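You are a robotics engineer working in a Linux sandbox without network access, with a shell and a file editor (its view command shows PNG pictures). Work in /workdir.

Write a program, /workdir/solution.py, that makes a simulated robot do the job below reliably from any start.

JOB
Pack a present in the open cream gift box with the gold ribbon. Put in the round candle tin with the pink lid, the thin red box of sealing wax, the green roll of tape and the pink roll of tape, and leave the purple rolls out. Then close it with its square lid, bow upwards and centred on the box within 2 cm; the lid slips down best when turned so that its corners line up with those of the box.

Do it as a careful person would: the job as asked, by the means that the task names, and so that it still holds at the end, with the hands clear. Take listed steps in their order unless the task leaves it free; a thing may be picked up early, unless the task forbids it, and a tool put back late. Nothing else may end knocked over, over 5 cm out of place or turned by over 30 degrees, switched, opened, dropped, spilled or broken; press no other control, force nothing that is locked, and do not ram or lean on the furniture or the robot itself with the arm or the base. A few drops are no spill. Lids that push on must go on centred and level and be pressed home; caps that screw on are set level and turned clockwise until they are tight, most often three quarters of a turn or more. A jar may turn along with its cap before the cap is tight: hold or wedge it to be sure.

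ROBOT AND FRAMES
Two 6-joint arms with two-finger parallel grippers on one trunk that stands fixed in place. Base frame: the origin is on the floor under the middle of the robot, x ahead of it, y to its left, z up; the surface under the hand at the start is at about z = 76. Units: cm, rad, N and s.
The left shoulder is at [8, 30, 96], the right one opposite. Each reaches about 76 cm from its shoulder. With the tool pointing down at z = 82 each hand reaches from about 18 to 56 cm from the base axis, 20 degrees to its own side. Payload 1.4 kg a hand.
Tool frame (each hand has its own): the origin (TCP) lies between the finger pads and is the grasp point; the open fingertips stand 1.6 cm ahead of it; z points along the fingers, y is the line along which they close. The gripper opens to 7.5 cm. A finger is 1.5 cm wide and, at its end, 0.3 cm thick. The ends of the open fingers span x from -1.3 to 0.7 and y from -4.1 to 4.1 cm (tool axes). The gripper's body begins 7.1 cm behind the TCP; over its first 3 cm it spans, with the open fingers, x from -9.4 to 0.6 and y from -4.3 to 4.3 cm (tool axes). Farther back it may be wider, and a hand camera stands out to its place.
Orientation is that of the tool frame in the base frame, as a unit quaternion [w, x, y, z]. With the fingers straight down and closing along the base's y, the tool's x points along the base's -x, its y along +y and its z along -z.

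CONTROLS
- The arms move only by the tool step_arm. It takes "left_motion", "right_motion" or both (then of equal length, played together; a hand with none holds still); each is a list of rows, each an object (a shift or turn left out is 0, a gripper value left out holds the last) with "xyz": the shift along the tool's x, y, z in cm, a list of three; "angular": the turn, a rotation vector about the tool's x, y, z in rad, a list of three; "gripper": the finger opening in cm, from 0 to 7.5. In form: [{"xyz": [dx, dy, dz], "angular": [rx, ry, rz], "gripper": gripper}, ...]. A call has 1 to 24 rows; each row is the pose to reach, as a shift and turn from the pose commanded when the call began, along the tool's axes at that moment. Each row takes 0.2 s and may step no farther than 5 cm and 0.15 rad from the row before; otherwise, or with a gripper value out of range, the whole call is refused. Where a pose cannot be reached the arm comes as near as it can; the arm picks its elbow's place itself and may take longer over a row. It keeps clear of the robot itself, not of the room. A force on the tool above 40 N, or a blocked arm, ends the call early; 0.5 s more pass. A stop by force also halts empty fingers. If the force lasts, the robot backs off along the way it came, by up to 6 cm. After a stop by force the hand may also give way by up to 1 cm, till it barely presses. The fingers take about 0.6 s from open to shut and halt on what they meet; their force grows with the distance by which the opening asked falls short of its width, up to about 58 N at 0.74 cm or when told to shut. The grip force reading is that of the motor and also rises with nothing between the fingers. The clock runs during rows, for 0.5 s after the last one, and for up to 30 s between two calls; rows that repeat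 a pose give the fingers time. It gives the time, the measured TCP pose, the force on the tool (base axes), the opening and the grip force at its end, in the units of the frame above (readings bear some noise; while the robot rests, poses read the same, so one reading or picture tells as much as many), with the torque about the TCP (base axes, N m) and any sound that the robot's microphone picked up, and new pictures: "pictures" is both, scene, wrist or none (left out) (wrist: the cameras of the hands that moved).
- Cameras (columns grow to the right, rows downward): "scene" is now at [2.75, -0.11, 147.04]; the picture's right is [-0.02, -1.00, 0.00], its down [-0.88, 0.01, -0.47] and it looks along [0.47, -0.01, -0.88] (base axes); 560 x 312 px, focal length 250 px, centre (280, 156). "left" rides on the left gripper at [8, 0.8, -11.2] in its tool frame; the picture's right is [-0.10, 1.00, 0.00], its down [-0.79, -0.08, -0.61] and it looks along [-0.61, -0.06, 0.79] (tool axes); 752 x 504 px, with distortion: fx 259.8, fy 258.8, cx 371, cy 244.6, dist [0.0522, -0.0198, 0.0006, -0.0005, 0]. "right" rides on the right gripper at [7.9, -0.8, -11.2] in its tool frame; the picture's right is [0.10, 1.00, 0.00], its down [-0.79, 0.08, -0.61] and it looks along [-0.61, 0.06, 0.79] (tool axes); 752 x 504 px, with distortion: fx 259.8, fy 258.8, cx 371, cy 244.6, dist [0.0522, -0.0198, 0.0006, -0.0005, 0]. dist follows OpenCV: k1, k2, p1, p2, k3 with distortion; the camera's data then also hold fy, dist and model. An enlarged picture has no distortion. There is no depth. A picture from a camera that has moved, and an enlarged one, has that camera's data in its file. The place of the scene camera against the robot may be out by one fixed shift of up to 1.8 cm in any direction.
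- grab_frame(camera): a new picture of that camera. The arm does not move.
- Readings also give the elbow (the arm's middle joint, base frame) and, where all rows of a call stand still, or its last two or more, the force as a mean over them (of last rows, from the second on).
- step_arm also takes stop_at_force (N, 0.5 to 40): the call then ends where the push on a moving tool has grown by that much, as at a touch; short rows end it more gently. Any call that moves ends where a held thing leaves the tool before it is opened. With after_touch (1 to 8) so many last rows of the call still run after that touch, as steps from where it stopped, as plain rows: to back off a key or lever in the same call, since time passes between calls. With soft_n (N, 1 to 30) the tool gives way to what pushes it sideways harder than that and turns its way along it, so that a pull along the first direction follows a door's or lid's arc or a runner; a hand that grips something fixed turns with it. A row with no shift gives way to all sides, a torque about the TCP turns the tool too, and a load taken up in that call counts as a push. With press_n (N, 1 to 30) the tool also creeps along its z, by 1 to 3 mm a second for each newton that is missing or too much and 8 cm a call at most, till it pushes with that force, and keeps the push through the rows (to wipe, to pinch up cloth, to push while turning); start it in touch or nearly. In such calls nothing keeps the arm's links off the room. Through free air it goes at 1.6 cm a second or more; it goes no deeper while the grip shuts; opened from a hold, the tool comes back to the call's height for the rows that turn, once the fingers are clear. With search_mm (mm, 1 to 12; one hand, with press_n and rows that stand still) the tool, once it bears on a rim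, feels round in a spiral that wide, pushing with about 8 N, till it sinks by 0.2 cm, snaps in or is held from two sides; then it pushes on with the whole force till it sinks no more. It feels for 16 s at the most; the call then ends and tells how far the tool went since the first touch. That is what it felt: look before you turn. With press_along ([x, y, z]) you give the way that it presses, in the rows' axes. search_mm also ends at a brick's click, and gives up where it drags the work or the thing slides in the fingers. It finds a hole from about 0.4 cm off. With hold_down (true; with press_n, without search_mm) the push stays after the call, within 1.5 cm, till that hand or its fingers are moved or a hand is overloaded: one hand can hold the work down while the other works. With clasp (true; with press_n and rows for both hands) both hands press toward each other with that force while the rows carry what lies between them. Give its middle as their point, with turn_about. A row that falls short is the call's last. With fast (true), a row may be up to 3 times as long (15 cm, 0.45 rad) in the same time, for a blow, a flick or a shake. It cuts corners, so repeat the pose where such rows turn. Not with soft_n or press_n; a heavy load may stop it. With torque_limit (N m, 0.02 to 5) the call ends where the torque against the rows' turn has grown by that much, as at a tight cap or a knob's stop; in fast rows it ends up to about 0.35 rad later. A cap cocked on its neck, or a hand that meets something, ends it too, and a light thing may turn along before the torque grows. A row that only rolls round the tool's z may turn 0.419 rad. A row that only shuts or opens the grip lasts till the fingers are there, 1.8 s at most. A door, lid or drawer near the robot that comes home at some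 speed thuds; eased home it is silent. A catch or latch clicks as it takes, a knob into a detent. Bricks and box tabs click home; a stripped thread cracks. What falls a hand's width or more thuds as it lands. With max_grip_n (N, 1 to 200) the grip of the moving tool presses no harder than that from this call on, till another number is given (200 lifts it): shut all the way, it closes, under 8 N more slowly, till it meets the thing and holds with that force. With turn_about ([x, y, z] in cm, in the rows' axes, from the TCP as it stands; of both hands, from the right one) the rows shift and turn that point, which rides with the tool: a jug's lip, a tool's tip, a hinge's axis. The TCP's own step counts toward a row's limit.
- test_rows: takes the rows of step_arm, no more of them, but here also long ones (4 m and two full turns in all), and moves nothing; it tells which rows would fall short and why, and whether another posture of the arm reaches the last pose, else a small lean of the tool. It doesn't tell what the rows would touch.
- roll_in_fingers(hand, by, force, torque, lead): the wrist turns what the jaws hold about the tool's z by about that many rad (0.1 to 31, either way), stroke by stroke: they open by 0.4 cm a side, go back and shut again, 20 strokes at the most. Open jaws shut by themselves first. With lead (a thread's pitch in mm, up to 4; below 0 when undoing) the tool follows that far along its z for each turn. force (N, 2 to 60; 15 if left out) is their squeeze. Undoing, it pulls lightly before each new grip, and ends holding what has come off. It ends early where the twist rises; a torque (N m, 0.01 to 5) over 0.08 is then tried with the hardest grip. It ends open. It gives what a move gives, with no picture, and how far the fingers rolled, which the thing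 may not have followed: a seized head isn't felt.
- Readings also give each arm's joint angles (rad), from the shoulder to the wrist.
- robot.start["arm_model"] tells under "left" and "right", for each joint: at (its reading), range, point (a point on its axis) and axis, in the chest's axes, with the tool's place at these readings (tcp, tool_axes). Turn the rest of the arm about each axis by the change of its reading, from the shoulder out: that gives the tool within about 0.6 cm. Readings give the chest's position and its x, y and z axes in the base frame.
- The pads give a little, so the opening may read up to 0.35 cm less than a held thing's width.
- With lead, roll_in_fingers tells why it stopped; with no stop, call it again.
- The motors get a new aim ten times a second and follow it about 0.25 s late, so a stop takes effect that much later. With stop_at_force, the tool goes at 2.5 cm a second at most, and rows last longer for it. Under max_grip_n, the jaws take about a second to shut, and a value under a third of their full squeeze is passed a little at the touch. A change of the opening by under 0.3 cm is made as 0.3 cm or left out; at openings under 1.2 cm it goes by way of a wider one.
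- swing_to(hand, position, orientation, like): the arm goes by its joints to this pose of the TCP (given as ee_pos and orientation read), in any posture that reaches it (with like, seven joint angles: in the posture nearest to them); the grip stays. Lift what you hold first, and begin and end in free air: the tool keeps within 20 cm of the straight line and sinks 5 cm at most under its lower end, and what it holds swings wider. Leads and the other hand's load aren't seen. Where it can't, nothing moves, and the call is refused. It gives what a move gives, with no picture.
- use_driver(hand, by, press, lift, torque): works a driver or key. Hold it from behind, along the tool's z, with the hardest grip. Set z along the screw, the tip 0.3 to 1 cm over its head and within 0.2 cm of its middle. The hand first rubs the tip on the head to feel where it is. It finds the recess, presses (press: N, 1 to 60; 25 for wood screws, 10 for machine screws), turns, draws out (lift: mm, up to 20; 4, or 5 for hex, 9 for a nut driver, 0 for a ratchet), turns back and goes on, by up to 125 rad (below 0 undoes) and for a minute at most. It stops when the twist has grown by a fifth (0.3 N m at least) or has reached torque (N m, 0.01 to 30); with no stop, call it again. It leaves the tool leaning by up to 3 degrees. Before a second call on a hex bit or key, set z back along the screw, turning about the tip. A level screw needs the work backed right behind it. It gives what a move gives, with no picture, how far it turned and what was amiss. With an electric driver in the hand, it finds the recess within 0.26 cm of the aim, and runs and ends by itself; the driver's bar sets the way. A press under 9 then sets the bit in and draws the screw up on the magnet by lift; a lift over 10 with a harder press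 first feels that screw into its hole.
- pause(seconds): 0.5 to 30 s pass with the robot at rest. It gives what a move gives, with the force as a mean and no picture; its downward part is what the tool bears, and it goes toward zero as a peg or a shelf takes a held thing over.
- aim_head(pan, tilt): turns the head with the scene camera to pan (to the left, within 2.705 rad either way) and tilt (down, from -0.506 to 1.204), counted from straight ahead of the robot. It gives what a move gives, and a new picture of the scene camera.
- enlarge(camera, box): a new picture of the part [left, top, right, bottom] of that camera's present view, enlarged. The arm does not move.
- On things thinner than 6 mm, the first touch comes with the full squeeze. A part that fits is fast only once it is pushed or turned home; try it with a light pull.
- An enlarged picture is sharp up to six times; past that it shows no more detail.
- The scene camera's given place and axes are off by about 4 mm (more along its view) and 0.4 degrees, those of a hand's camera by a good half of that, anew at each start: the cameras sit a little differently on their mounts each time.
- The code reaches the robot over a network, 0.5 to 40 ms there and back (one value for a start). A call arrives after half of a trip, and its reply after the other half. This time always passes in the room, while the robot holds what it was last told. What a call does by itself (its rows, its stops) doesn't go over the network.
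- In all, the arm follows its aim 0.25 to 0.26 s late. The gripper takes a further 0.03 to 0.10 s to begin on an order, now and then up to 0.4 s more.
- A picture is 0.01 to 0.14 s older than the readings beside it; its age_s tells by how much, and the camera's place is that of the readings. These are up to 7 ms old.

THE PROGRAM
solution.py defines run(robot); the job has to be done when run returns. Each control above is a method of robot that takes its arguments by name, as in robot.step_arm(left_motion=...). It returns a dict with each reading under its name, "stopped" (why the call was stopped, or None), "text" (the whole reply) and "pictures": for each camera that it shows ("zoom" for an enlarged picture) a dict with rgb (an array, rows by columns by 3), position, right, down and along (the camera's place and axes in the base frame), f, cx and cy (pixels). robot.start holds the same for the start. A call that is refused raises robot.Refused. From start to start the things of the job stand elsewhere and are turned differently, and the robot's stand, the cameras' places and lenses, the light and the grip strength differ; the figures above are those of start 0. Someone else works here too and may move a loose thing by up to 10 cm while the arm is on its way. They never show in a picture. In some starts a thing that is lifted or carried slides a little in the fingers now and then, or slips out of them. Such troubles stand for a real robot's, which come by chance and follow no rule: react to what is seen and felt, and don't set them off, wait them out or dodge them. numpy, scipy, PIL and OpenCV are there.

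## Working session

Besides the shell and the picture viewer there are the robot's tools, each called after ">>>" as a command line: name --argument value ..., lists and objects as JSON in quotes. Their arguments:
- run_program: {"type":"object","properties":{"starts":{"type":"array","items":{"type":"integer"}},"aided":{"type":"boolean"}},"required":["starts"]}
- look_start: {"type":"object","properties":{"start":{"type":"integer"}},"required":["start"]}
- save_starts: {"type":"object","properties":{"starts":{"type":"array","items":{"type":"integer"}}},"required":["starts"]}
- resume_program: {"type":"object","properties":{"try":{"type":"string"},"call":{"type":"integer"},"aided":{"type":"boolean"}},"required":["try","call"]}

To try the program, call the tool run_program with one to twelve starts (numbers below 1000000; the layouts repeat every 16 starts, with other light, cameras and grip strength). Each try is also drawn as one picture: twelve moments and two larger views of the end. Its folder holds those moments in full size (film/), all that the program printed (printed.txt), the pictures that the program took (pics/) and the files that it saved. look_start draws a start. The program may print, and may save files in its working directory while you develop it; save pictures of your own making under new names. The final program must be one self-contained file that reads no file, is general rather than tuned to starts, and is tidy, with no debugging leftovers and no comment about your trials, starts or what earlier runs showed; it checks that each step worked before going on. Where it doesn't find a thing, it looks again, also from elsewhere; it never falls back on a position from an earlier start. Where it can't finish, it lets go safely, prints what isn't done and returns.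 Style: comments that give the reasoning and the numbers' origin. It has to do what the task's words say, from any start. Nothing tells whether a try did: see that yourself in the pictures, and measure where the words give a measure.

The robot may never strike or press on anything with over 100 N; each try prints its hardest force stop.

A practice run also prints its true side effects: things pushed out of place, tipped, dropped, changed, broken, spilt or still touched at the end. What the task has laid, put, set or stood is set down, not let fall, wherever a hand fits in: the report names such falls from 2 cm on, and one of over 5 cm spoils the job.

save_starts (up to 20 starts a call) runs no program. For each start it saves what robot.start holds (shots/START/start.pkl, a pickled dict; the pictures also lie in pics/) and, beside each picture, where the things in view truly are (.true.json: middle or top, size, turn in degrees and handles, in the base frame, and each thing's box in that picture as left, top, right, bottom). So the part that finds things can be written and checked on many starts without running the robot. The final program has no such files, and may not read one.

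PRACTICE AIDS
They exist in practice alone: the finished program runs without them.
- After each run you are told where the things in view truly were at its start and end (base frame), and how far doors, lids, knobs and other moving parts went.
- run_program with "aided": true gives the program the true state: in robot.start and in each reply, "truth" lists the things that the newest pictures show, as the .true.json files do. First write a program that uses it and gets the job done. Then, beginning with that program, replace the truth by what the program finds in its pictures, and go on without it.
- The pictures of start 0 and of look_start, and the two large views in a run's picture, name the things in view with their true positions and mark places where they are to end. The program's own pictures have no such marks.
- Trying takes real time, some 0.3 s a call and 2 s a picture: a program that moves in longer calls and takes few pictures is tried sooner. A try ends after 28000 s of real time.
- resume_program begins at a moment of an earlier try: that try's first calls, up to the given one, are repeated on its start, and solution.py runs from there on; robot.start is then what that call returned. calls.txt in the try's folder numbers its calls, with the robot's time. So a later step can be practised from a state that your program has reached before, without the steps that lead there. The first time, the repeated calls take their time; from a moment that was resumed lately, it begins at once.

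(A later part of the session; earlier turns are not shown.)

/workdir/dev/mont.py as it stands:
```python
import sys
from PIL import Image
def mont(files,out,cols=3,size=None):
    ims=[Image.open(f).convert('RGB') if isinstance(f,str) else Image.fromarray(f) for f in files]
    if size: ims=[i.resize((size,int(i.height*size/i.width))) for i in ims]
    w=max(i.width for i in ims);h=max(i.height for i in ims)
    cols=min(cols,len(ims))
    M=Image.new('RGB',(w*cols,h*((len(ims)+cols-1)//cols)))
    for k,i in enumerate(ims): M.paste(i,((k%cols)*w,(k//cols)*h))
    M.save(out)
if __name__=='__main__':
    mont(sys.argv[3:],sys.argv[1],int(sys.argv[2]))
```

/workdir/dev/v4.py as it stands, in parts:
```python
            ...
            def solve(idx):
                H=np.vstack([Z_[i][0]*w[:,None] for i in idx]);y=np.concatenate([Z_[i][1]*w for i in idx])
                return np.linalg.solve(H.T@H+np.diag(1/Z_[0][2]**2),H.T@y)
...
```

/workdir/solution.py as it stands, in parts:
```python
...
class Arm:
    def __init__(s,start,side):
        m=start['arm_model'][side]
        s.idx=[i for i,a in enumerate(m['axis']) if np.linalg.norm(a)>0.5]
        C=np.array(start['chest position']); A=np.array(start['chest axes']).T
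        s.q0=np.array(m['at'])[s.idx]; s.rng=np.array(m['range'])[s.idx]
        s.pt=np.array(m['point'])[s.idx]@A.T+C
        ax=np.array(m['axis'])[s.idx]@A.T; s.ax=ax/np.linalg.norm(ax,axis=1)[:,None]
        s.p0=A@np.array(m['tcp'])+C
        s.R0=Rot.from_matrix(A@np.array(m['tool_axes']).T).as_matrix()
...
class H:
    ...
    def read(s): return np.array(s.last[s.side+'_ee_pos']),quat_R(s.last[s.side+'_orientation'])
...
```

```bash
cd /workdir; df -h . | tail -1; mkdir -p src
cat > src/10_geometry.py <<'E'


# ---------------------------------------------------------------------------
# Geometry. A pose is a 4 x 4 matrix; lengths are in cm, angles in rad.
# ---------------------------------------------------------------------------

X, Y, Z = np.eye(3)
DOWN = np.diag([-1.0, 1.0, -1.0])  # tool axes, fingers down, camera toward the robot


def turn(vector):
    return Rotation.from_rotvec(vector).as_matrix()


def pose(rotation=np.eye(3), position=(0, 0, 0)):
    T = np.eye(4)
    T[:3, :3], T[:3, 3] = rotation, position
    return T


def inv(T):
    return pose(T[:3, :3].T, -T[:3, :3].T @ T[:3, 3])


def carry(T, points):
    return np.asarray(points, float) @ T[:3, :3].T + T[:3, 3]


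def shifted(T, shift):
    return pose(T[:3, :3], T[:3, 3] + shift)


def nudge(step, pivot):
    """The rigid motion that turns by step[3:] about pivot and shifts by step[:3]."""
    R = turn(step[3:])
    return pose(R, pivot - R @ pivot + step[:3])


def difference(A, B):
    """The shift and turn, in base axes, that take pose B to pose A."""
    return np.r_[A[:3, 3] - B[:3, 3], Rotation.from_matrix(A[:3, :3] @ B[:3, :3].T).as_rotvec()]


def between(A, B, share):
    return nudge(share * difference(B, A), A[:3, 3]) @ A


def upright(x, y, z, yaw=0.0):
    return pose(turn(yaw * Z), (x, y, z))


def yaw_of(T):
    return float(np.arctan2(T[1, 0], T[0, 0]))


def lean_of(T):
    return float(np.arccos(np.clip(T[2, 2], -1, 1)))


def wrap(angle, period=2 * np.pi):
    return (angle + period / 2) % period - period / 2


def tool_axes(heading, tilt, roll=0.0):
    """Fingers leaning by tilt from straight down toward heading, and by roll to their side."""
    return turn(heading * Z) @ turn(roll * X) @ turn(-tilt * Y) @ DOWN


class Chain:
    """One arm's kinematics: a yaw joint, three parallel pitch joints and a two-axis wrist."""

    def __init__(self, start, side):
        model = start["arm_model"][side]
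        chest = pose(np.transpose(start["chest axes"]), start["chest position"])
        real = np.linalg.norm(model["axis"], axis=1) > 0.5  # one listed joint is a dummy
        self.zero = np.array(model["at"])[real]
        self.limits = np.array(model["range"])[real]
        self.points = carry(chest, np.array(model["point"])[real])
        axes = np.array(model["axis"])[real] @ chest[:3, :3].T
        self.axes = axes / np.linalg.norm(axes, axis=1)[:, None]
        tool = Rotation.from_matrix(np.transpose(model["tool_axes"])).as_matrix()
        self.tool = chest @ pose(tool, model["tcp"])
        # Take as reference the posture whose last axis lies in the arm's plane:
        # from there the wrist's three turns are plain Euler angles.
        pitch, yaw, roll = self.axes[3:]
        angle = -np.arctan((roll @ pitch) / (np.cross(yaw, roll) @ pitch))
        square = nudge(np.r_[0, 0, 0, angle * yaw], self.points[4])
        self.zero[4] += angle
        self.tool = square @ self.tool
        self.points[5], self.axes[5] = carry(square, self.points[5]), square[:3, :3] @ roll
        self.wrist = self.points[5] + self.axes[5] * ((self.points[4] - self.points[5]) @ self.axes[5])
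        self.base = self.points[0]

    def forward(self, q):
        T = np.eye(4)
        for angle, axis, point in zip(q - self.zero, self.axes, self.points):
            T = T @ nudge(np.r_[0, 0, 0, angle * axis], point)
        return T @ self.tool

    def inverse(self, T):
        """Joint angles (elbow up) for one pose or a stack, and the reach left over in cm."""
        stack = T.reshape(-1, 4, 4) @ inv(self.tool)
        pitch, yaw, roll = self.axes[3:]
        ahead = np.cross(pitch, Z)

        def planar(points):  # place in the arm's plane, as a complex number
            return (points - self.base) @ ahead + 1j * points[..., 2]

        wrist = stack[:, :3, :3] @ self.wrist + stack[:, :3, 3] - self.base
        azimuth = np.arctan2(wrist @ pitch, wrist @ ahead)
        frame = np.c_[pitch, yaw, np.cross(pitch, yaw)]
        rest = frame.T @ turn(-azimuth[:, None] * Z) @ stack[:, :3, :3] @ frame
        total = np.arctan2(-rest[:, 1, 2], rest[:, 2, 2])
        side = np.arcsin(np.clip(rest[:, 0, 2], -1, 1))
        spin = np.arctan2(-rest[:, 0, 1], rest[:, 0, 0]) * np.sign(roll @ frame[:, 2])
        shoulder, elbow, hinge = planar(self.points[1:4])
        upper, fore = elbow - shoulder, hinge - elbow
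        span = (np.hypot(wrist[:, 0], wrist[:, 1]) + 1j * (wrist[:, 2] + self.base[2])
                - (planar(self.wrist) - hinge) * np.exp(-1j * total) - shoulder)
        a, b, c = abs(upper), abs(fore), np.abs(span)
        bend = np.arccos(np.clip((c * c - a * a - b * b) / (2 * a * b), -1, 1))
        first = np.angle(upper * (a + b * np.exp(-1j * bend)) / span)
        second = bend - np.angle(upper / fore)
        q = self.zero + np.c_[azimuth * self.axes[0, 2], first, second,
                              total - first - second, side, spin]
        spare = a + b - c
        return (q, spare) if T.ndim == 3 else (q[0], spare[0])

    def margin(self, q):
        """How far the joint nearest to one of its ends is from it."""
        return np.minimum(q - self.limits[:, 0], self.limits[:, 1] - q).min(axis=-1)
E
cat > src/00_head.py <<'E'
"""Pack a present."""
import cv2
import numpy as np
from scipy.spatial.transform import Rotation
E
cat > src/20_things.py <<'E'


# ---------------------------------------------------------------------------
# The things. Each has its origin in the middle of its underside. Sizes were
# measured in calibrated pictures and are good to about half a millimetre.
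# ---------------------------------------------------------------------------

DESK = 76.0
BOX_HALF, BOX_HEIGHT, BOX_WALL, BOX_FLOOR = 6.54, 9.7, 0.17, 0.2
LID_HALF, LID_HEIGHT, LID_ROUNDING, RIBBON_HALF, KNOT_TOP = 6.96, 3.08, 0.35, 0.87, 5.2
TIN_RADIUS, TIN_HEIGHT = 3.35, 1.8
TAPE_RADIUS, TAPE_BORE, TAPE_HEIGHT = 2.2, 1.36, 1.52
WAX_THICK, WAX_LONG, WAX_WIDE = 1.44, 10.84, 4.62
SIDES = np.array([X, Y, -X, -Y])


def edge(start, end, bright, spacing=0.5, trim=0.3):
    """Samples of a straight edge: rows of point, tangent and the way to its brighter side."""
    length = np.linalg.norm(end - start)
    tangent = (end - start) / length
    at = np.linspace(trim, length - trim, max(2, int(length / spacing)))[:, None]
    return np.c_[start + at * tangent, np.tile(np.r_[tangent, bright], (len(at), 1))]


def circle(radius, height, outward, count):
    angle = np.arange(count) * 2 * np.pi / count
    spoke = np.c_[np.cos(angle), np.sin(angle), 0 * angle]
    return np.c_[radius * spoke + height * Z, np.cross(Z, spoke), outward * spoke]


def box_outline(eye):
    """The box's silhouette, and the near rims, which are brighter than the shaded inside."""
    h, top, edges = BOX_HALF, BOX_HEIGHT * Z, []
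    for n, t in zip(SIDES, np.roll(SIDES, -1, 0)):
        faces_eye = eye @ n > h
        if faces_eye:
            inner = (h - BOX_WALL) * n + top
            edges += [edge(inner - h * t, inner + h * t, n), edge(h * (n - t), h * (n + t), Z)]
        else:
            edges.append(edge(h * (n - t) + top, h * (n + t) + top, -n))
        if faces_eye != (eye @ t > h):
            edges.append(edge(h * (n + t), h * (n + t) + top, -t if faces_eye else -n))
    return np.vstack(edges)


def lid_outline(eye):
    """The lid's silhouette and the ribbon, which runs along its y; the bow's loops lie along x."""
    h, r, edges = LID_HALF, LID_ROUNDING, []
    for n, t in zip(SIDES, np.roll(SIDES, -1, 0)):
        if eye @ n > h:
            middle, inward = h * n, Z
        else:  # the line of sight grazes the rounded upper edge
            core = (h - r) * n + (LID_HEIGHT - r) * Z
            inward = (eye - core) @ n * Z - (eye - core) @ Z * n
            inward /= np.linalg.norm(inward)
            middle = core - r * inward
        edges.append(edge(middle - h * t, middle + h * t, inward, trim=0.7))
    for n in (X, -X):
        for t in (Y, -Y):
            foot = RIBBON_HALF * n + LID_HEIGHT * Z
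            edges.append(edge(foot + 2.5 * t, foot + (h - r) * t, n))
    return np.vstack(edges)


def tin_outline(eye):
    """The bright metal ring round the label, just inside the lid's rolled edge."""
    return circle(TIN_RADIUS - 0.1, TIN_HEIGHT - 0.08, -1, 48)


def tape_outline(eye):
    return np.vstack([circle(TAPE_RADIUS, TAPE_HEIGHT, -1, 32), circle(TAPE_BORE, TAPE_HEIGHT, 1, 20)])


def wax_outline(width, height):
    """The upper face of the wax box, whose length is along x: its gold border from outside."""
    half = np.array([WAX_LONG, width, 0]) / 2
    edges = [edge(half * (n - t) + height * Z, half * (n + t) + height * Z, -n, spacing)
             for n, t, spacing in zip(SIDES, np.roll(SIDES, -1, 0), [0.2, 0.5] * 2)]
    return lambda eye: np.vstack(edges)


class Shape:
    """half: half the length and width; period: the turn after which it looks the same (0: round)."""

    def __init__(self, outline, half, height, period):
        self.outline, self.half, self.height, self.period = outline, np.array(half), height, period

    def distance(self, points):
        """Signed distance from the solid to points given in its own frame."""
        up = np.abs(points[..., 2] - self.height / 2) - self.height / 2
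        if self.period:
            a, b = np.abs(points[..., 0]) - self.half[0], np.abs(points[..., 1]) - self.half[1]
            out = np.where((a > 0) & (b > 0), np.hypot(a, b), np.maximum(a, b))
        else:
            out = np.hypot(points[..., 0], points[..., 1]) - self.half[0]
        if self is BOX:  # hollow: only the walls count
            out = np.abs(out + BOX_WALL / 2) - BOX_WALL / 2
        return np.where((out > 0) & (up > 0), np.hypot(out, up), np.maximum(out, up))


BOX = Shape(box_outline, [BOX_HALF] * 2, BOX_HEIGHT, np.pi / 2)
LID = Shape(lid_outline, [LID_HALF] * 2, LID_HEIGHT, np.pi)
TIN = Shape(tin_outline, [TIN_RADIUS] * 2, TIN_HEIGHT, 0)
TAPE = Shape(tape_outline, [TAPE_RADIUS] * 2, TAPE_HEIGHT, 0)
WAX = Shape(wax_outline(WAX_THICK, WAX_WIDE), [WAX_LONG / 2, WAX_THICK / 2], WAX_WIDE, np.pi)
WAX_FLAT = Shape(wax_outline(WAX_WIDE, WAX_THICK), [WAX_LONG / 2, WAX_WIDE / 2], WAX_THICK, np.pi)
E
cat > src/30_vision.py <<'E'


# ---------------------------------------------------------------------------
# Seeing: search a picture for a shape's outline, then fit the outline closely.
# ---------------------------------------------------------------------------

class View:
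    """A picture with its camera. `pose` is the best guess of where that camera is."""

    def __init__(self, picture):
        self.rgb = picture["rgb"]
        axes = np.c_[picture["right"], picture["down"], picture["along"]]
        self.given = pose(Rotation.from_matrix(axes).as_matrix(), picture["position"])
        self.pose = self.given
        self.focal = np.array([picture["f"], picture.get("fy", picture["f"])])
        self.centre = np.array([picture["cx"], picture["cy"]]) - 0.5  # in array indices
        self.lens = picture.get("dist")
        self.tone = cv2.GaussianBlur(self.rgb.astype(np.float32).mean(2) / 255, (0, 0), 0.7)
        self.clear = np.ones(self.tone.shape, np.uint8)  # 0 where the robot hides the view

    def project(self, points, camera=None):
        local = carry(inv(self.pose if camera is None else camera), points)
        depth = np.maximum(local[..., 2], 0.3)
        x, y = local[..., 0] / depth, local[..., 1] / depth
        if self.lens is not None:
            k1, k2, p1, p2, k3 = self.lens
            r2 = np.minimum(x * x + y * y, 3.2)  # the polynomial folds back outside the picture
            k = 1 + k1 * r2 + k2 * r2 ** 2 + k3 * r2 ** 3
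            x, y = (x * k + 2 * p1 * x * y + p2 * (r2 + 2 * x * x),
                    y * k + p1 * (r2 + 2 * y * y) + 2 * p2 * x * y)
        pixels = np.stack([x, y], -1) * self.focal + self.centre
        pixels[local[..., 2] < 0.3] = -1e4
        return np.clip(pixels, -1e4, 1e4)

    @staticmethod
    def sample(image, pixels, border=cv2.BORDER_REPLICATE):
        grid = pixels.astype(np.float32)
        values = cv2.remap(image, grid if grid.ndim == 3 else grid[None], None,
                           cv2.INTER_LINEAR, borderMode=border)
        return values if grid.ndim == 3 else values[0]

    def shows(self, pixels):
        return self.sample(self.clear, pixels, cv2.BORDER_CONSTANT) > 0

    def hide(self, points):
        """Mask the convex solid with these corners, and 3 pixels round it."""
        points = np.vstack([points, (points[:, None] + points[None]).reshape(-1, 3) / 2])
        pixels = self.project(points)
        pixels = pixels[np.abs(pixels).max(1) < 9e3]
        if len(pixels) > 2:
            hull = cv2.convexHull(np.round(pixels).astype(np.int32))
            cv2.fillConvexPoly(self.clear, hull, 0)
            cv2.polylines(self.clear, [hull], True, 0, 7)

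    def colour(self, points, camera=None):
        """The median colour at those of the points that are in view, or None."""
        pixels = self.project(points, camera)
        pixels = pixels[self.shows(pixels)]
        return np.median(self.sample(self.rgb, pixels), 0) if len(pixels) > 2 else None


def outline_of(shape, T, eye):
    rows = shape.outline(carry(inv(T), eye))
    return carry(T, rows[:, :3]), rows[:, 3:6] @ T[:3, :3].T, rows[:, 6:] @ T[:3, :3].T


def across(project, points, tangents, brighter):
    """Where edge samples fall under a projection, and the unit normals to their brighter side."""
    at = project(points)
    along = project(points + 0.05 * tangents) - at
    normals = np.c_[-along[:, 1], along[:, 0]]
    normals /= np.linalg.norm(normals, axis=1)[:, None] + 1e-9
    flip = ((project(points + 0.05 * brighter) - at) * normals).sum(1) < 0
    return at, np.where(flip[:, None], -normals, normals)


def search(view, shape, low, high, floor, count=5):
    """The likeliest upright poses of a shape that stands at height `floor` between two corners.

    The picture is warped onto the plane of the shape's top, where its outline keeps its size.
    Lower edges still shift with the viewing angle, so the outline is made anew for each tile.
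    """
    cell = 0.3 if shape.half.min() > 5 else 0.15
    tile, ways, height, eye = round(4.5 / cell) * 2, 16, floor + shape.height, view.pose[:3, 3]
    if eye[2] < height + 1:
        return []
    border = int((np.hypot(*shape.half) + 10) / cell) if shape is BOX or shape is LID else int(6 / cell)
    tiles = np.ceil((np.asarray(high) - low) / cell / tile).astype(int)
    origin = (np.asarray(low) + high) / 2 - (tiles * tile / 2 + border) * cell
    gx, gy = np.meshgrid(*(origin[k] + cell * np.arange(tiles[k] * tile + 2 * border) for k in (0, 1)))
    pixels = view.project(np.dstack([gx, gy, np.full_like(gx, height)]))
    visible = cv2.erode(view.shows(pixels).astype(np.uint8), None).astype(np.float32)
    tone = cv2.GaussianBlur(np.log(view.sample(view.tone, pixels) + 0.1), (0, 0), 0.6)
    dx, dy = (cv2.Sobel(tone, cv2.CV_32F, *order) / 4 for order in ((1, 0), (0, 1)))
    response = []
    for angle in np.arange(ways) * 2 * np.pi / ways:
        c, s = np.float32(np.cos(angle)), np.float32(np.sin(angle))
        step = np.maximum(dx * c + dy * s - np.abs(dx * s - dy * c), 0)
        response.append(cv2.blur(cv2.dilate(np.tanh(step / 0.2) * visible, None), (3, 3)))
    windows = np.lib.stride_tricks.sliding_window_view(np.array(response + [visible]), (tile, tile), (1, 2))

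    def on_plane(points):
        drop = np.maximum(eye[2] - points[:, 2:], 0.5)
        return (eye[:2] + (points[:, :2] - eye[:2]) * (eye[2] - height) / drop - origin) / cell

    # Between two tried turns the shape's far end moves by about three cells.
    turns = max(1, round(shape.period * shape.half.max() / cell / 3))
    found = []
    for i, j in np.ndindex(*tiles):
        corner = border + tile * np.array([i, j])
        middle = origin + (corner + tile // 2) * cell
        if not windows[-1, corner[1], corner[0]].any():
            continue
        for yaw in np.arange(turns) * shape.period / turns:
            at, normals = across(on_plane, *outline_of(shape, upright(*middle, floor, yaw), eye))
            at = np.round(at).astype(int) - tile // 2
            u, v = np.clip(at, 0, np.array(windows.shape[2:0:-1]) - 1).T
            way = np.round(np.arctan2(normals[:, 1], normals[:, 0]) / (2 * np.pi) * ways).astype(int) % ways
            score = windows[way, v, u].sum(0) / np.maximum(windows[-1, v, u].sum(0), 0.6 * len(u))
            row, column = np.unravel_index(score.argmax(), score.shape)
            found.append((score[row, column], *(origin + (corner + (column, row)) * cell), yaw))
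    best = []
    for score, x, y, yaw in sorted(found, reverse=True):
        if score < 0.25 or len(best) == count:
            break
        if all(np.hypot(x - T[0, 3], y - T[1, 3]) > 2
               or shape.period and abs(wrap(yaw - yaw_of(T), shape.period)) > 0.3 for T in best):
            best.append(upright(x, y, floor, yaw))
    return best


class Fit:
    """Moves a camera and some things until the things' outlines lie on edges in the picture.

    `things` lists (shape, pose, spread); a spread is how far (3 shifts, 3 turns) the pose may
    be off. The camera's doubt is a covariance of such a step about `pivot`. `reach` is how
    far from the outline edges are looked for at first, in pixels.
    """

    def __init__(self, view, things, doubt=None, pivot=None, reach=8):
        self.view, self.things = view, things
        self.pivot = view.pose[:3, 3] if pivot is None else pivot
        self.prior = np.diag(1 / np.concatenate([np.full(6, 1e-5)] + [t[2] for t in things]) ** 2)
        if doubt is not None:
            self.prior[:6, :6] = np.linalg.inv(doubt)
        self.step = np.zeros(len(self.prior))
        self.update()
        for pixels in [reach * 0.6 ** k for k in range(8) if reach * 0.6 ** k > 3.5] + [3, 3]:
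            self.improve(pixels)

    def update(self):
        self.camera = nudge(self.step[:6], self.pivot) @ self.view.pose
        self.poses = [nudge(step, T[:3, 3]) @ T
                      for (_, T, _), step in zip(self.things, self.step[6:].reshape(-1, 6))]

    def improve(self, reach):
        view = self.view
        outlines = [outline_of(t[0], T, self.camera[:3, 3]) for t, T in zip(self.things, self.poses)]
        owner = np.concatenate([np.full(len(o[0]), k) for k, o in enumerate(outlines)])
        points, tangents, brighter = map(np.vstack, zip(*outlines))
        at, normals = across(lambda p: view.project(p, self.camera), points, tangents, brighter)
        shown = view.shows(at)
        # Candidate edges: peaks of the step in brightness along each normal, to a fraction of a pixel.
        offsets = np.arange(-reach, reach + 0.01, 0.5)
        line = at[:, None] + offsets[:, None] * normals[:, None]
        ahead, behind = (view.sample(view.tone, line + s * normals[:, None]) for s in (1, -1))
        rise = (ahead - behind) * view.shows(line) * shown[:, None]
        before, here, after = rise[:, :-2], rise[:, 1:-1], rise[:, 2:]
        contrast = here / ((ahead + behind)[:, 1:-1] / 2 + 0.1)
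        strength = np.tanh(contrast / 0.3) * ((here > before) & (here >= after) & (contrast > 0.04))
        peak = offsets[1:-1] + 0.25 * np.clip(
            (before - after) / np.minimum(before - 2 * here + after, -1e-6), -1, 1)
        # How each sample moves along its normal with each unknown.
        slope = np.stack([((view.project(points + 0.02 * axis, self.camera) - at) * normals).sum(1) / 0.02
                          for axis in np.eye(3)], 1) * shown[:, None]
        J = np.zeros((len(at), len(self.step)))
        J[:, :6] = -np.c_[slope, np.cross(points - self.pivot - self.step[:3], slope)]
        for k, T in enumerate(self.poses):
            own = owner == k
            J[own, 6 + 6 * k:12 + 6 * k] = np.c_[slope[own], np.cross(points[own] - T[:3, 3], slope[own])]
        # Reweighted least squares, the tolerance shrinking so that stray edges drop out.
        change, rows = np.zeros(len(self.step)), np.arange(len(at))
        for width in np.maximum(np.repeat([0.6, 0.45, 0.33, 0.25, 0.2], 2) * reach, 1.0):
            miss = peak - (J @ change)[:, None]
            liking = strength * np.exp(-0.5 * (miss / width) ** 2)
            pick = liking.argmax(1)
            weight = liking[rows, pick] / (2 * width) ** 2  # neighbours err alike: count each as a quarter
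            information = J.T @ (J * weight[:, None]) + self.prior
            change = np.linalg.solve(information, J.T @ (weight * peak[rows, pick]) - self.prior @ self.step)
        self.step = self.step + change
        self.update()
        self.covariance = np.linalg.inv(information)
        held = (np.abs(miss[rows, pick]) < 1.5) & (strength[rows, pick] > 0.2)
        self.pixels, self.held = at[shown], held[shown]
        # For each thing: the share of its outline in view, and the share of that which lies on edges.
        self.shown = np.array([shown[owner == k].mean() for k in range(len(self.things))])
        self.support = np.array([held[owner == k].mean() for k in range(len(self.things))])
        self.support /= np.maximum(self.shown, 1e-6)
E
cat > dev/lib.py <<'E'
import glob,pickle,sys,json
import numpy as np
np.set_printoptions(precision=2,suppress=True,linewidth=170)
sys.path.insert(0,'/workdir/dev')
from mont import mont
for f in sorted(glob.glob('/workdir/src/*.py')): exec(compile(open(f).read(),f,'exec'))
def show(F):
    im=F.view.rgb.copy(); im[F.view.clear==0]//=2
    for u,h in zip(F.pixels,F.held):
        cv2.circle(im,tuple(np.round(u*16).astype(int).tolist()),20,(0,255,0) if h else (255,0,255),-1,cv2.LINE_AA,4)
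    return im
def start_of(s): return pickle.load(open(f'/workdir/shots/{s}/start.pkl','rb'))
def truth_of(s):
    th={}
    for c in ('scene','left','right'):
        for t in json.load(open(f'/workdir/shots/{s}/pics/000_{c}.true.json'))['things']: th[(t['name'],tuple(t.get('centre',[0])))]=t
    return list(th.values())
SH={'gift box':BOX,'box lid':LID,'washi tape roll':TAPE,'rose tin lid':TIN,'sealing wax box':WAX}
def true_things(tr):
    return [(SH[t['name']],upright(*t['centre'][:2],76,np.radians(t['yaw']+90))) for t in tr if t['name'] in SH]
E
cat > dev/t1.py <<'E'
exec(open('/workdir/dev/lib.py').read())
import time
rng=np.random.default_rng(0)
for side in ('left','right'):
    C=Chain(start_of(3),side); e=[]
    for k in range(200):
        q=np.array([0,.5,1.5,.5,1.57,0])+rng.uniform(-1,1,6)*[1,.6,.9,.9,1.2,2]
        e.append(C.inverse(C.forward(q))[0]-q)
    print(side,np.percentile(np.abs(e),95,axis=0)*1000)
FREE=np.array([1.5,1.5,1e-4,1e-4,1e-4,.2])
for run in ('005_start0','005_start17'):
    L=pickle.load(open(f'runs/{run}/log.pkl','rb'))
    v=View(L[1][1]['pictures']['zoom'])
    for nm,sh in (('box',BOX),('lid',LID),('tin',TIN),('tape',TAPE),('wax',WAX)):
        t=time.time(); c=search(v,sh,[18,-55],[75,42],76); t=time.time()-t
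        out=[]
        for T in c:
            F=Fit(v,[(sh,T,FREE*[1,1,1e4,1,1,1])],reach=6)
            out.append('(%.1f %.1f %.1f %.0f s%.2f)'%(*F.poses[0][:3,3],np.degrees(yaw_of(F.poses[0])),F.support[0]))
        print(nm,'%.1fs'%t,*out)
E
python3 dev/t1.py
```

```text
/dev/vda        252G  1.7G   80G   2% /
left [0.15 0.12 0.18 0.14 0.12 0.18]
right [0.04 0.17 0.3  0.29 0.08 0.12]
box 0.4s (49.1 2.4 77.2 0 s0.99) (66.9 -17.6 77.0 0 s0.48) (69.1 -20.4 75.7 79 s0.38) (77.0 -21.5 76.1 85 s0.51) (68.5 -17.6 77.1 0 s0.42)
lid 0.7s (42.8 -18.4 77.3 21 s1.00) (42.8 -18.4 77.3 111 s0.79) (50.0 2.4 76.6 89 s0.49) (68.4 -20.6 75.7 -0 s0.46) (64.7 41.6 75.9 94 s0.44)
tin 0.1s (56.6 20.0 76.4 0 s0.96) (45.5 -1.3 76.0 -0 s0.67) (46.3 -12.8 76.0 0 s0.62) (68.1 17.6 75.9 -0 s0.48) (49.6 -21.4 75.9 -0 s0.48)
tape 0.1s (36.6 -5.3 76.6 -0 s0.90) (36.0 3.5 76.5 -0 s0.87) (69.0 17.0 76.1 -0 s0.96) (50.4 41.1 76.1 -0 s0.48) (62.0 -13.0 75.9 -0 s0.46)
wax 0.5s (39.1 18.5 76.7 151 s1.00) (72.9 2.4 75.9 90 s0.88) (63.0 -11.1 75.9 1 s0.79) (72.9 -1.1 75.9 90 s0.88) (55.7 9.3 76.0 0 s0.68)
box 0.4s (60.2 -4.7 77.3 59 s0.92) (73.7 -24.6 76.0 -0 s0.47) (54.4 -39.5 77.4 6 s0.32) (74.7 38.9 75.2 1 s0.39) (65.6 -23.6 75.9 -1 s0.40)
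lid 0.6s (54.3 -39.4 77.3 88 s0.97) (54.3 -39.4 77.3 -2 s0.84) (70.2 34.8 76.0 95 s0.41) (74.1 -26.3 76.0 -0 s0.51) (70.1 34.7 76.0 5 s0.43)
tin 0.1s (62.6 13.1 76.3 0 s0.96) (37.3 -7.5 75.9 0 s0.44) (60.7 -35.8 75.9 -0 s0.52) (50.2 -44.6 76.0 -0 s0.54) (40.7 -20.2 76.0 -0 s0.31)
tape 0.0s (40.6 -19.1 76.4 -0 s0.98) (37.2 -8.5 76.4 -0 s0.92) (75.2 10.1 75.9 0 s0.98) (56.1 34.3 76.1 -0 s0.54) (76.1 -19.4 75.9 0 s0.62)
wax 0.5s (43.6 1.4 76.7 61 s0.96) (68.4 -17.6 76.1 -1 s0.75) (74.6 -17.8 76.1 -2 s0.80) (63.7 -22.3 76.2 90 s0.59) (74.9 36.1 75.6 94 s0.79)
```

```bash
cd /workdir; cat > src/40_gripper.py <<'E'


# ---------------------------------------------------------------------------
# The gripper's shape in tool axes, measured in side views of it.
# ---------------------------------------------------------------------------

OPEN = 7.5
# A finger is a wedge both ways: at each z, how far back (-x) it reaches and how thick it is.
FINGER_Z = np.array([1.6, 1.0, 0.0, -1.0, -2.0, -3.0, -4.0, -4.8, -5.4, -7.0])
FINGER_BACK = np.array([-0.5, -1.1, -1.95, -2.8, -3.7, -4.6, -5.8, -7.2, -9.4, -9.4])
FINGER_THICK = np.array([0.25, 0.3, 0.5, 0.7, 1.05, 1.47, 1.9, 2.25, 2.4, 2.4])
FINGER_FRONT = 0.65
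# Blocks as (lowest corner, highest corner): the rail, the motor and the wrist behind it.
BODY = [((-9.4, -4.3, -9.0), (0.65, 4.3, -6.3)), ((-7.3, -2.9, -20.0), (-1.5, 2.9, -9.0))]


def corners(low, high):
    return np.array(np.meshgrid(*zip(low, high)), float).reshape(3, -1).T


def finger_section(z, opening, side):
    back, thick = (np.interp(-z, -FINGER_Z, table) for table in (FINGER_BACK, FINGER_THICK))
    return np.array([(x, side * (opening / 2 + y), z) for x in (FINGER_FRONT, back) for y in (0, thick)])


def hide_gripper(view, tool, opening):
    for side in (1, -1):
        for z0, z1 in zip(FINGER_Z[:-1], FINGER_Z[1:]):
            view.hide(carry(tool, np.vstack([finger_section(z, opening, side) for z in (z0, z1)])))
    for low, high in BODY:
        view.hide(carry(tool, corners(low, high)))


def finger_silhouette():
    """Points and tangents along the open fingers as the hand's camera sees them.

    The visible back edge is the chamfer's, a little ahead of FINGER_BACK.
    """
    levels = [1.6, 1, 0, -1, -2, -3, -4]
    back = [(x, 3.75, z) for x, z in zip([-0.41, -0.96, -1.83, -2.46, -3.09, -3.72], levels)]
    outer = [(0.6, 3.75 + y, z) for y, z in zip([0.17, 0.29, 0.5, 0.67, 1.05, 1.47, 1.89], levels)]
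    rows = [edge(np.array(a), np.array(b), Z, 0.2, 0.1)
            for line in (back, outer) for a, b in zip(line, line[1:])]
    rows = np.vstack(rows + [edge(np.array([0.6, 3.8, 1.4]), np.array([0.6, 3.95, 1.4]), Z, 0.03, 0)])
    rows = np.vstack([rows, rows * np.tile([1, -1, 1], 3)])
    return rows[:, :3], rows[:, 3:6]


def camera_seat(views, mount):
    """How far the camera sits from its nominal mount, from the open fingers in several pictures.

    The fingers stand still in the picture while the background changes, so their edges add up.
    """
    points, tangents = finger_silhouette()
    offsets = np.arange(-16, 16.01, 0.25)
    colours = [cv2.GaussianBlur(view.rgb.astype(np.float32), (0, 0), 0.8) for view in views]
    seat = np.zeros(3)
    for span in (0.7, 0.14):
        def project(p):
            return views[0].project(p, shifted(mount, seat))
        at, normals = across(project, points, tangents, tangents)
        line = at[:, None] + offsets[:, None] * normals[:, None]
        contrast = sum(np.log1p(np.linalg.norm(View.sample(image, line + normals[:, None])
                                               - View.sample(image, line - normals[:, None]), axis=2) / 8)
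                       for image in colours)
        slope = np.stack([((project(points + 0.02 * a) - at) * normals).sum(1) / 0.02 for a in np.eye(3)])
        trials = np.stack(np.meshgrid(*[np.linspace(-span, span, 17)] * 3), -1).reshape(-1, 3)
        index = np.clip(np.round((16 - trials @ slope) * 4).astype(int), 0, len(offsets) - 1)
        seat = seat + trials[contrast[np.arange(len(at)), index].mean(1).argmax()]
    return seat
E
cat > src/50_hand.py <<'E'


# ---------------------------------------------------------------------------
# One arm: its readings, its calibration and its moves.
# ---------------------------------------------------------------------------

WORK_MIDDLE = np.array([45.0, 0.0, DESK])
# What may lie between the readings and the truth: an offset in each joint (the wrist's are the
# large ones), a shift and turn of the tool, and a shift and turn of the whole arm against the
# desk as the scene camera places it. Once these are fitted, LOOK_NOISE is what remains.
CALIBRATION_SPREAD = np.array([0.015, 0.015, 0.015, 0.04, 0.04, 0.05,
                               0.7, 0.7, 0.7, 0.006, 0.006, 0.006,
                               1.2, 1.2, 0.6, 0.007, 0.007, 0.007])
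LOOK_NOISE = np.array([0.1, 0.1, 0.08, 0.003, 0.003, 0.003])


class Hand:
    def __init__(self, robot, side):
        self.robot, self.side = robot, side
        self.chain = Chain(robot.start, side)
        self.reply = robot.start
        self.aim = self.reading()  # the pose last commanded, in terms of the readings
        self.mount = inv(self.reading()) @ View(robot.start["pictures"][side]).given
        self.seat = np.zeros(3)
        self.errors = np.zeros(len(CALIBRATION_SPREAD))
        self.doubt = np.diag(CALIBRATION_SPREAD ** 2)

    def reading(self):
        w, x, y, z = self.reply[self.side + "_orientation"]
        return pose(Rotation.from_quat([x, y, z, w]).as_matrix(), self.reply[self.side + "_ee_pos"])

    def opening(self):
        return self.reply[self.side + "_opening"]

    def joints(self):
        return self.chain.inverse(self.reading())[0]

    def corrected(self, q, errors):
        """The tool frame to which the camera's nominal mount refers."""
        return (nudge(errors[12:], WORK_MIDDLE) @ self.chain.forward(q + errors[:6])
                @ nudge(errors[6:12], np.zeros(3)))

    def pose(self, q=None):
        """Where the fingers truly are."""
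        return self.corrected(self.joints() if q is None else q, self.errors) @ pose(position=-self.seat)

    def joints_for(self, T):
        """The readings at which the fingers truly stand at T (one pose or a stack)."""
        bare = (inv(nudge(self.errors[12:], WORK_MIDDLE)) @ T @ pose(position=self.seat)
                @ inv(nudge(self.errors[6:12], np.zeros(3))))
        return self.chain.inverse(bare)[0] - self.errors[:6]

    def locate(self, view):
        """Give a picture of this hand's camera its best pose, and mask the gripper in it."""
        view.joints = self.chain.inverse(view.given @ inv(self.mount))[0]
        view.tool = self.pose(view.joints)
        frame = self.corrected(view.joints, self.errors)
        view.pose = frame @ self.mount
        view.pivot = frame[:3, 3]
        view.slopes = np.transpose([difference(self.corrected(view.joints, self.errors + 1e-4 * e), frame)
                                    for e in np.eye(len(self.errors))]) / 1e-4
        view.doubt = view.slopes @ self.doubt @ view.slopes.T + np.diag(LOOK_NOISE ** 2)
        return view

    def look(self):
        view = self.locate(View(self.robot.grab_frame(camera=self.side)["pictures"][self.side]))
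        hide_gripper(view, view.tool, self.opening())
        return view

    def learn(self, fit):
        """Kalman update of the calibration from where a fit found the camera."""
        view = fit.view
        gain = self.doubt @ view.slopes.T @ np.linalg.inv(view.doubt)
        self.errors = self.errors + gain @ fit.step[:6]
        self.doubt = self.doubt - gain @ (view.doubt - fit.covariance[:6, :6]) @ gain.T

    def send(self, aims, opening=None, **options):
        """Play commanded poses as rows, 24 to a call. Returns why the arm stopped, if it did."""
        for first in range(0, len(aims), 24):
            rows = []
            for T in aims[first:first + 24]:
                step = inv(self.aim) @ T
                rows.append({"xyz": step[:3, 3].tolist(),
                             "angular": Rotation.from_matrix(step[:3, :3]).as_rotvec().tolist()})
                if opening is not None:
                    rows[-1]["gripper"] = float(np.clip(opening, 0, OPEN))
            self.reply = self.robot.step_arm(**{self.side + "_motion": rows}, **options)
            self.aim = T
            if self.reply["stopped"]:
                return self.reply["stopped"]
        return None

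    def swing(self, T):
        x, y, z, w = Rotation.from_matrix(T[:3, :3]).as_quat().tolist()
        self.reply = self.robot.swing_to(hand=self.side, position=T[:3, 3].tolist(), orientation=[w, x, y, z])
        self.aim = T

    def go(self, T, opening=None, pace=3.0, **options):
        end = self.chain.forward(self.joints_for(T))
        d = difference(end, self.aim)
        n = int(max(1, np.ceil(np.linalg.norm(d[:3]) / pace), np.ceil(np.linalg.norm(d[3:]) / 0.12)))
        return self.send([between(self.aim, end, k / n) for k in range(1, n + 1)], opening, **options)
E
cat > dev/spy.py <<'E'


import pickle as _pickle
class _Spy:
    def __init__(s, robot):
        s._r = robot; s.start = robot.start; s.Refused = robot.Refused; s.log = [('start', {}, s._slim(robot.start))]
    @staticmethod
    def _slim(r):
        r = dict(r)
        if r.get('pictures'):
            r['pictures'] = {k: {**v, 'rgb': cv2.imencode('.jpg', v['rgb'], [cv2.IMWRITE_JPEG_QUALITY, 98, cv2.IMWRITE_JPEG_SAMPLING_FACTOR, cv2.IMWRITE_JPEG_SAMPLING_FACTOR_444])[1]} for k, v in r['pictures'].items()}
        return r
    def __getattr__(s, name):
        def call(**kw):
            r = getattr(s._r, name)(**kw); s.log.append((name, kw, s._slim(r))); return r
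        return call
_SPY = []
def note(*a, **data):
    if a: _SPY[1].write('[%d] ' % (len([e for e in _SPY[0].log if e[0] != 'note']) - 1) + ' '.join(np.array2string(np.asarray(x), precision=2, suppress_small=True, max_line_width=200) if isinstance(x, (np.ndarray, float, list)) else str(x) for x in a) + '\n'); _SPY[1].flush()
    if data: _SPY[0].log.append(('note', data, {}))
_run = run
def run(robot):
    _SPY[:] = [_Spy(robot), open('notes.txt', 'w')]
    try:
        _run(_SPY[0])
    finally:
        _pickle.dump(_SPY[0].log, open('log.pkl', 'wb'))
E
cat >> dev/lib.py <<'E'
def note(*a,**k): pass
def load(run):
    L=pickle.load(open(f'/workdir/runs/{run}/log.pkl','rb'))
    for n,k,r in L:
        for p in (r.get('pictures') or {}).values(): p['rgb']=cv2.imdecode(p['rgb'],1)
    return L
class Fake:
    def __init__(s,start): s.start=start
E
cat > dev/e3.py <<'E'
SH={'gift box':BOX,'box lid':LID,'washi tape roll':TAPE,'rose tin lid':TIN,'sealing wax box':WAX}
def true_things(tr):
    return [(SH[t['name']],upright(*t['centre'][:2],76,np.radians(t['yaw']+90))) for t in tr if t['name'] in SH]
def run(robot):
    rng=np.random.default_rng(0); rad=np.radians
    L,R=Hand(robot,'left'),Hand(robot,'right')
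    things=true_things(robot.start['truth'])
    L.swing(pose(tool_axes(.26,.2),[30,42,96])); R.swing(pose(tool_axes(-.26,.2),[30,-42,96]))
    robot.aim_head(pan=-.1,tilt=1.)
    box=[T for s,T in things if s is BOX][0]
    views=[]
    for p,hd,tl,ro in (([30,-12,95],30,10,0),([38,-14,94],80,10,0),([28,2,95],-20,5,0),([32,-8,92],30,30,0),([40,-10,92],20,0,10)):
        R.go(pose(tool_axes(rad(hd),rad(tl),rad(ro)),p)); v=R.look(); views.append(v)
        c=search(v,BOX,box[:2,3]-4,box[:2,3]+4,76,1)[0]
        d=np.r_[c[:3,3]-box[:3,3],0,0,wrap(yaw_of(c)-yaw_of(box),np.pi/2)]
        v0=v.pose; S=np.array([.04,.04,1e-4,1e-4,1e-4,.008])
        F=Fit(v,[(BOX,nudge(d,box[:3,3])@box,np.array([2,2,1e-4,1e-4,1e-4,.2]))],v.doubt,v.pivot,reach=16)
        v.pose=box@inv(F.poses[0])@F.camera
        F=Fit(v,[(s,T,S) for s,T in things],np.diag([1,1,1,.01,.01,.01]),v.pivot,reach=8)
        step=difference(F.camera@inv(R.mount),v0@inv(R.mount)); F.step[:6]=step; R.learn(F)
        note('cal',step[:3],np.degrees(step[3:]),F.support,F.shown)
    R.seat=camera_seat(views,R.mount); note('seat',R.seat,errors=R.errors,seat=R.seat)
    for hd,tl,tipz,g in ((0,0,77.5,7.5),(0,0,82,7.5),(0,0,80,7.5),(90,0,82,7.5),(90,0,80,7.5),(45,0,82,7.5),(45,0,80,7.5),(45,0,77.5,7.5),(0,0,84,7.5)):
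        r=robot.grab_frame(camera='scene'); box=[T for s,T in true_things(r['truth']) if s is BOX][0]
        A=tool_axes(yaw_of(box)-np.round(yaw_of(box)/(np.pi/2))*np.pi/2+rad(hd),rad(tl))
        n=turn(wrap(yaw_of(box),np.pi/2)*Z)@Y
        P=np.vstack([finger_section(z,g,s) for z in np.arange(1.6,-7.01,-.1) for s in (1,-1)])@A.T
        z=tipz-P[:,2].min(); P=P[P[:,2]+z<85.7]; ext=(P@n).max(); lead=P[(P@n)>ext-.05].mean(0)
        touch=box[:3,3]-n*BOX_HALF-lead; touch[2]=z
        R.go(pose(R.pose()[:3,:3],[*R.pose()[:2,3],92])); R.go(pose(A,[*(touch-3*n)[:2],92]),g); R.go(pose(A,touch-3*n))
        R.go(pose(A,touch+1.0*n),pace=.3)
        R.look(); T=R.pose(); r=robot.grab_frame(camera='scene'); tb=[t for t in r['truth'] if t['name']=='gift box'][0]
        b=[T for s,T in true_things(r['truth']) if s is BOX][0]; n2=turn(wrap(yaw_of(b),np.pi/2)*Z)@Y
        P=carry(T,np.vstack([finger_section(z,g,s) for z in np.arange(1.6,-7.01,-.1) for s in (1,-1)])); P=P[P[:,2]<85.7]
        note('probe',hd,tl,tipz,'moved',b[:2,3]-box[:2,3],tb['yaw'],tb['tilt'],'model gap',float(-((P-b[:3,3])@n2).max()-BOX_HALF),'tipz',float(P[:,2].min()))
        R.go(pose(A,touch-3*n))
    R.go(pose(R.pose()[:3,:3],[*R.pose()[:2,3],93]))
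    for p,tl in (([32,-18,90],.1),([46,-12,90],.35),([57,-2,92],.65)):
        R.go(pose(tool_axes(.4,tl),p)); q0=R.chain.inverse(R.aim)[0]; q=q0.copy()
        for k in range(70):
            q=q0+np.clip(q-q0+rng.normal(0,1,6)*(.03 if k%10==0 else .008),-.04,.04)*[.6,.6,1,1,1,1]
            R.send([R.chain.forward(q)]); note(cmd=q,got=R.joints())
            if k%10==5: R.send([R.aim]*3); note(cmd=q,got=R.joints())
E
cat > dev/build.sh <<'E'
#!/bin/bash
# build.sh [experiment files]: dev build with logging
cd /workdir; cat src/*.py "$@" dev/spy.py > solution.py; python3 -m py_compile solution.py
E
chmod +x dev/build.sh; dev/build.sh dev/e3.py
```

```text
(no output)
```

>>> run_program --starts '[12]' --aided true

```text
start 12: the program ran to its end; ended at 274 s after 320 calls; force stops 0; side effects: gift box was pushed out of place; picture: runs/008_start12/film.png
truly, at the start (base frame, cm): rose candle tin middle [50.0, 23.0, 76.8], turned -90.0 degrees; gift box middle [43.5, 2.2, 80.8], turned -178.0 degrees; sealing wax box middle [32.8, 28.9, 78.3], turned -132.0 degrees; washi tape roll middle [31.6, 5.6, 76.7], turned -40.0 degrees; washi tape roll middle [32.7, -1.6, 76.7], turned 103.0 degrees; box lid middle [33.6, -28.7, 78.6], turned -110.0 degrees; rose tin lid middle [50.0, 23.0, 77.4], turned -90.0 degrees; polishing block middle [45.0, 45.0, 78.6], turned -90.0 degrees; eraser middle [53.5, 37.5, 76.6], turned -20.0 degrees; kraft card middle [55.0, -37.0, 76.0], turned -93.0 degrees; sticker pack middle [54.6, -15.5, 81.7], turned -90.0 degrees; card drawer middle [43.0, 33.3, 65.9], slid to 0.0 (shut 0.0, open 30.0); sticker pack middle [57.4, -15.0, 81.9], turned -90.0 degrees; tape drawer middle [43.0, -21.0, 65.9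], slid to 0.0 (shut 0.0, open 30.0); sticker pack middle [58.8, -14.5, 82.1], turned -90.0 degrees; wooden rubber stamp middle [54.0, -50.0, 79.9], turned -90.0 degrees
truly, at the end (base frame, cm): rose candle tin middle [50.0, 23.0, 76.8], turned -90.0 degrees; gift box middle [43.4, 7.5, 80.8], turned -178.0 degrees; sealing wax box middle [32.8, 28.9, 78.3], turned -132.0 degrees; washi tape roll middle [31.6, 5.6, 76.7], turned -40.0 degrees; washi tape roll middle [32.7, -1.6, 76.7], turned 103.0 degrees; box lid middle [33.6, -28.7, 78.6], turned -110.0 degrees; sticker pack middle [60.2, -13.7, 81.7], turned -90.0 degrees; sticker pack middle [58.8, -14.5, 82.1], turned -90.0 degrees; sticker pack middle [57.4, -15.0, 81.9], turned -90.0 degrees; sticker pack middle [54.6, -15.1, 81.7], turned -90.0 degrees; sticker pack middle [61.6, -15.2, 81.7], turned -90.0 degrees; sticker pack middle [64.5, -15.5, 81.9], turned -90.0 degrees; sticker pack middle [63.2, -16.8, 82.5], turned -90.0 degrees; clear tray middle [60.2, -15.2, 78.5], turned -90.0 degrees; sticker pack middle [65.9, -16.6, 82.2], turned -90.0 degrees; polishing block middle [45.0, 45.0, 78.6], turned -90.0 degrees
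truly, parts that move: card drawer slides from 0 (shut) to 300 (open) mm: 0 at the start, 0 to 0 on the way, 0 at the end; tape drawer slides from 0 (shut) to 300 (open) mm: 0 at the start, 0 to 0 on the way, 0 at the end
```

```bash
cd /workdir; cat runs/007_start12/notes.txt
```

```text
cat: runs/007_start12/notes.txt: No such file or directory
```

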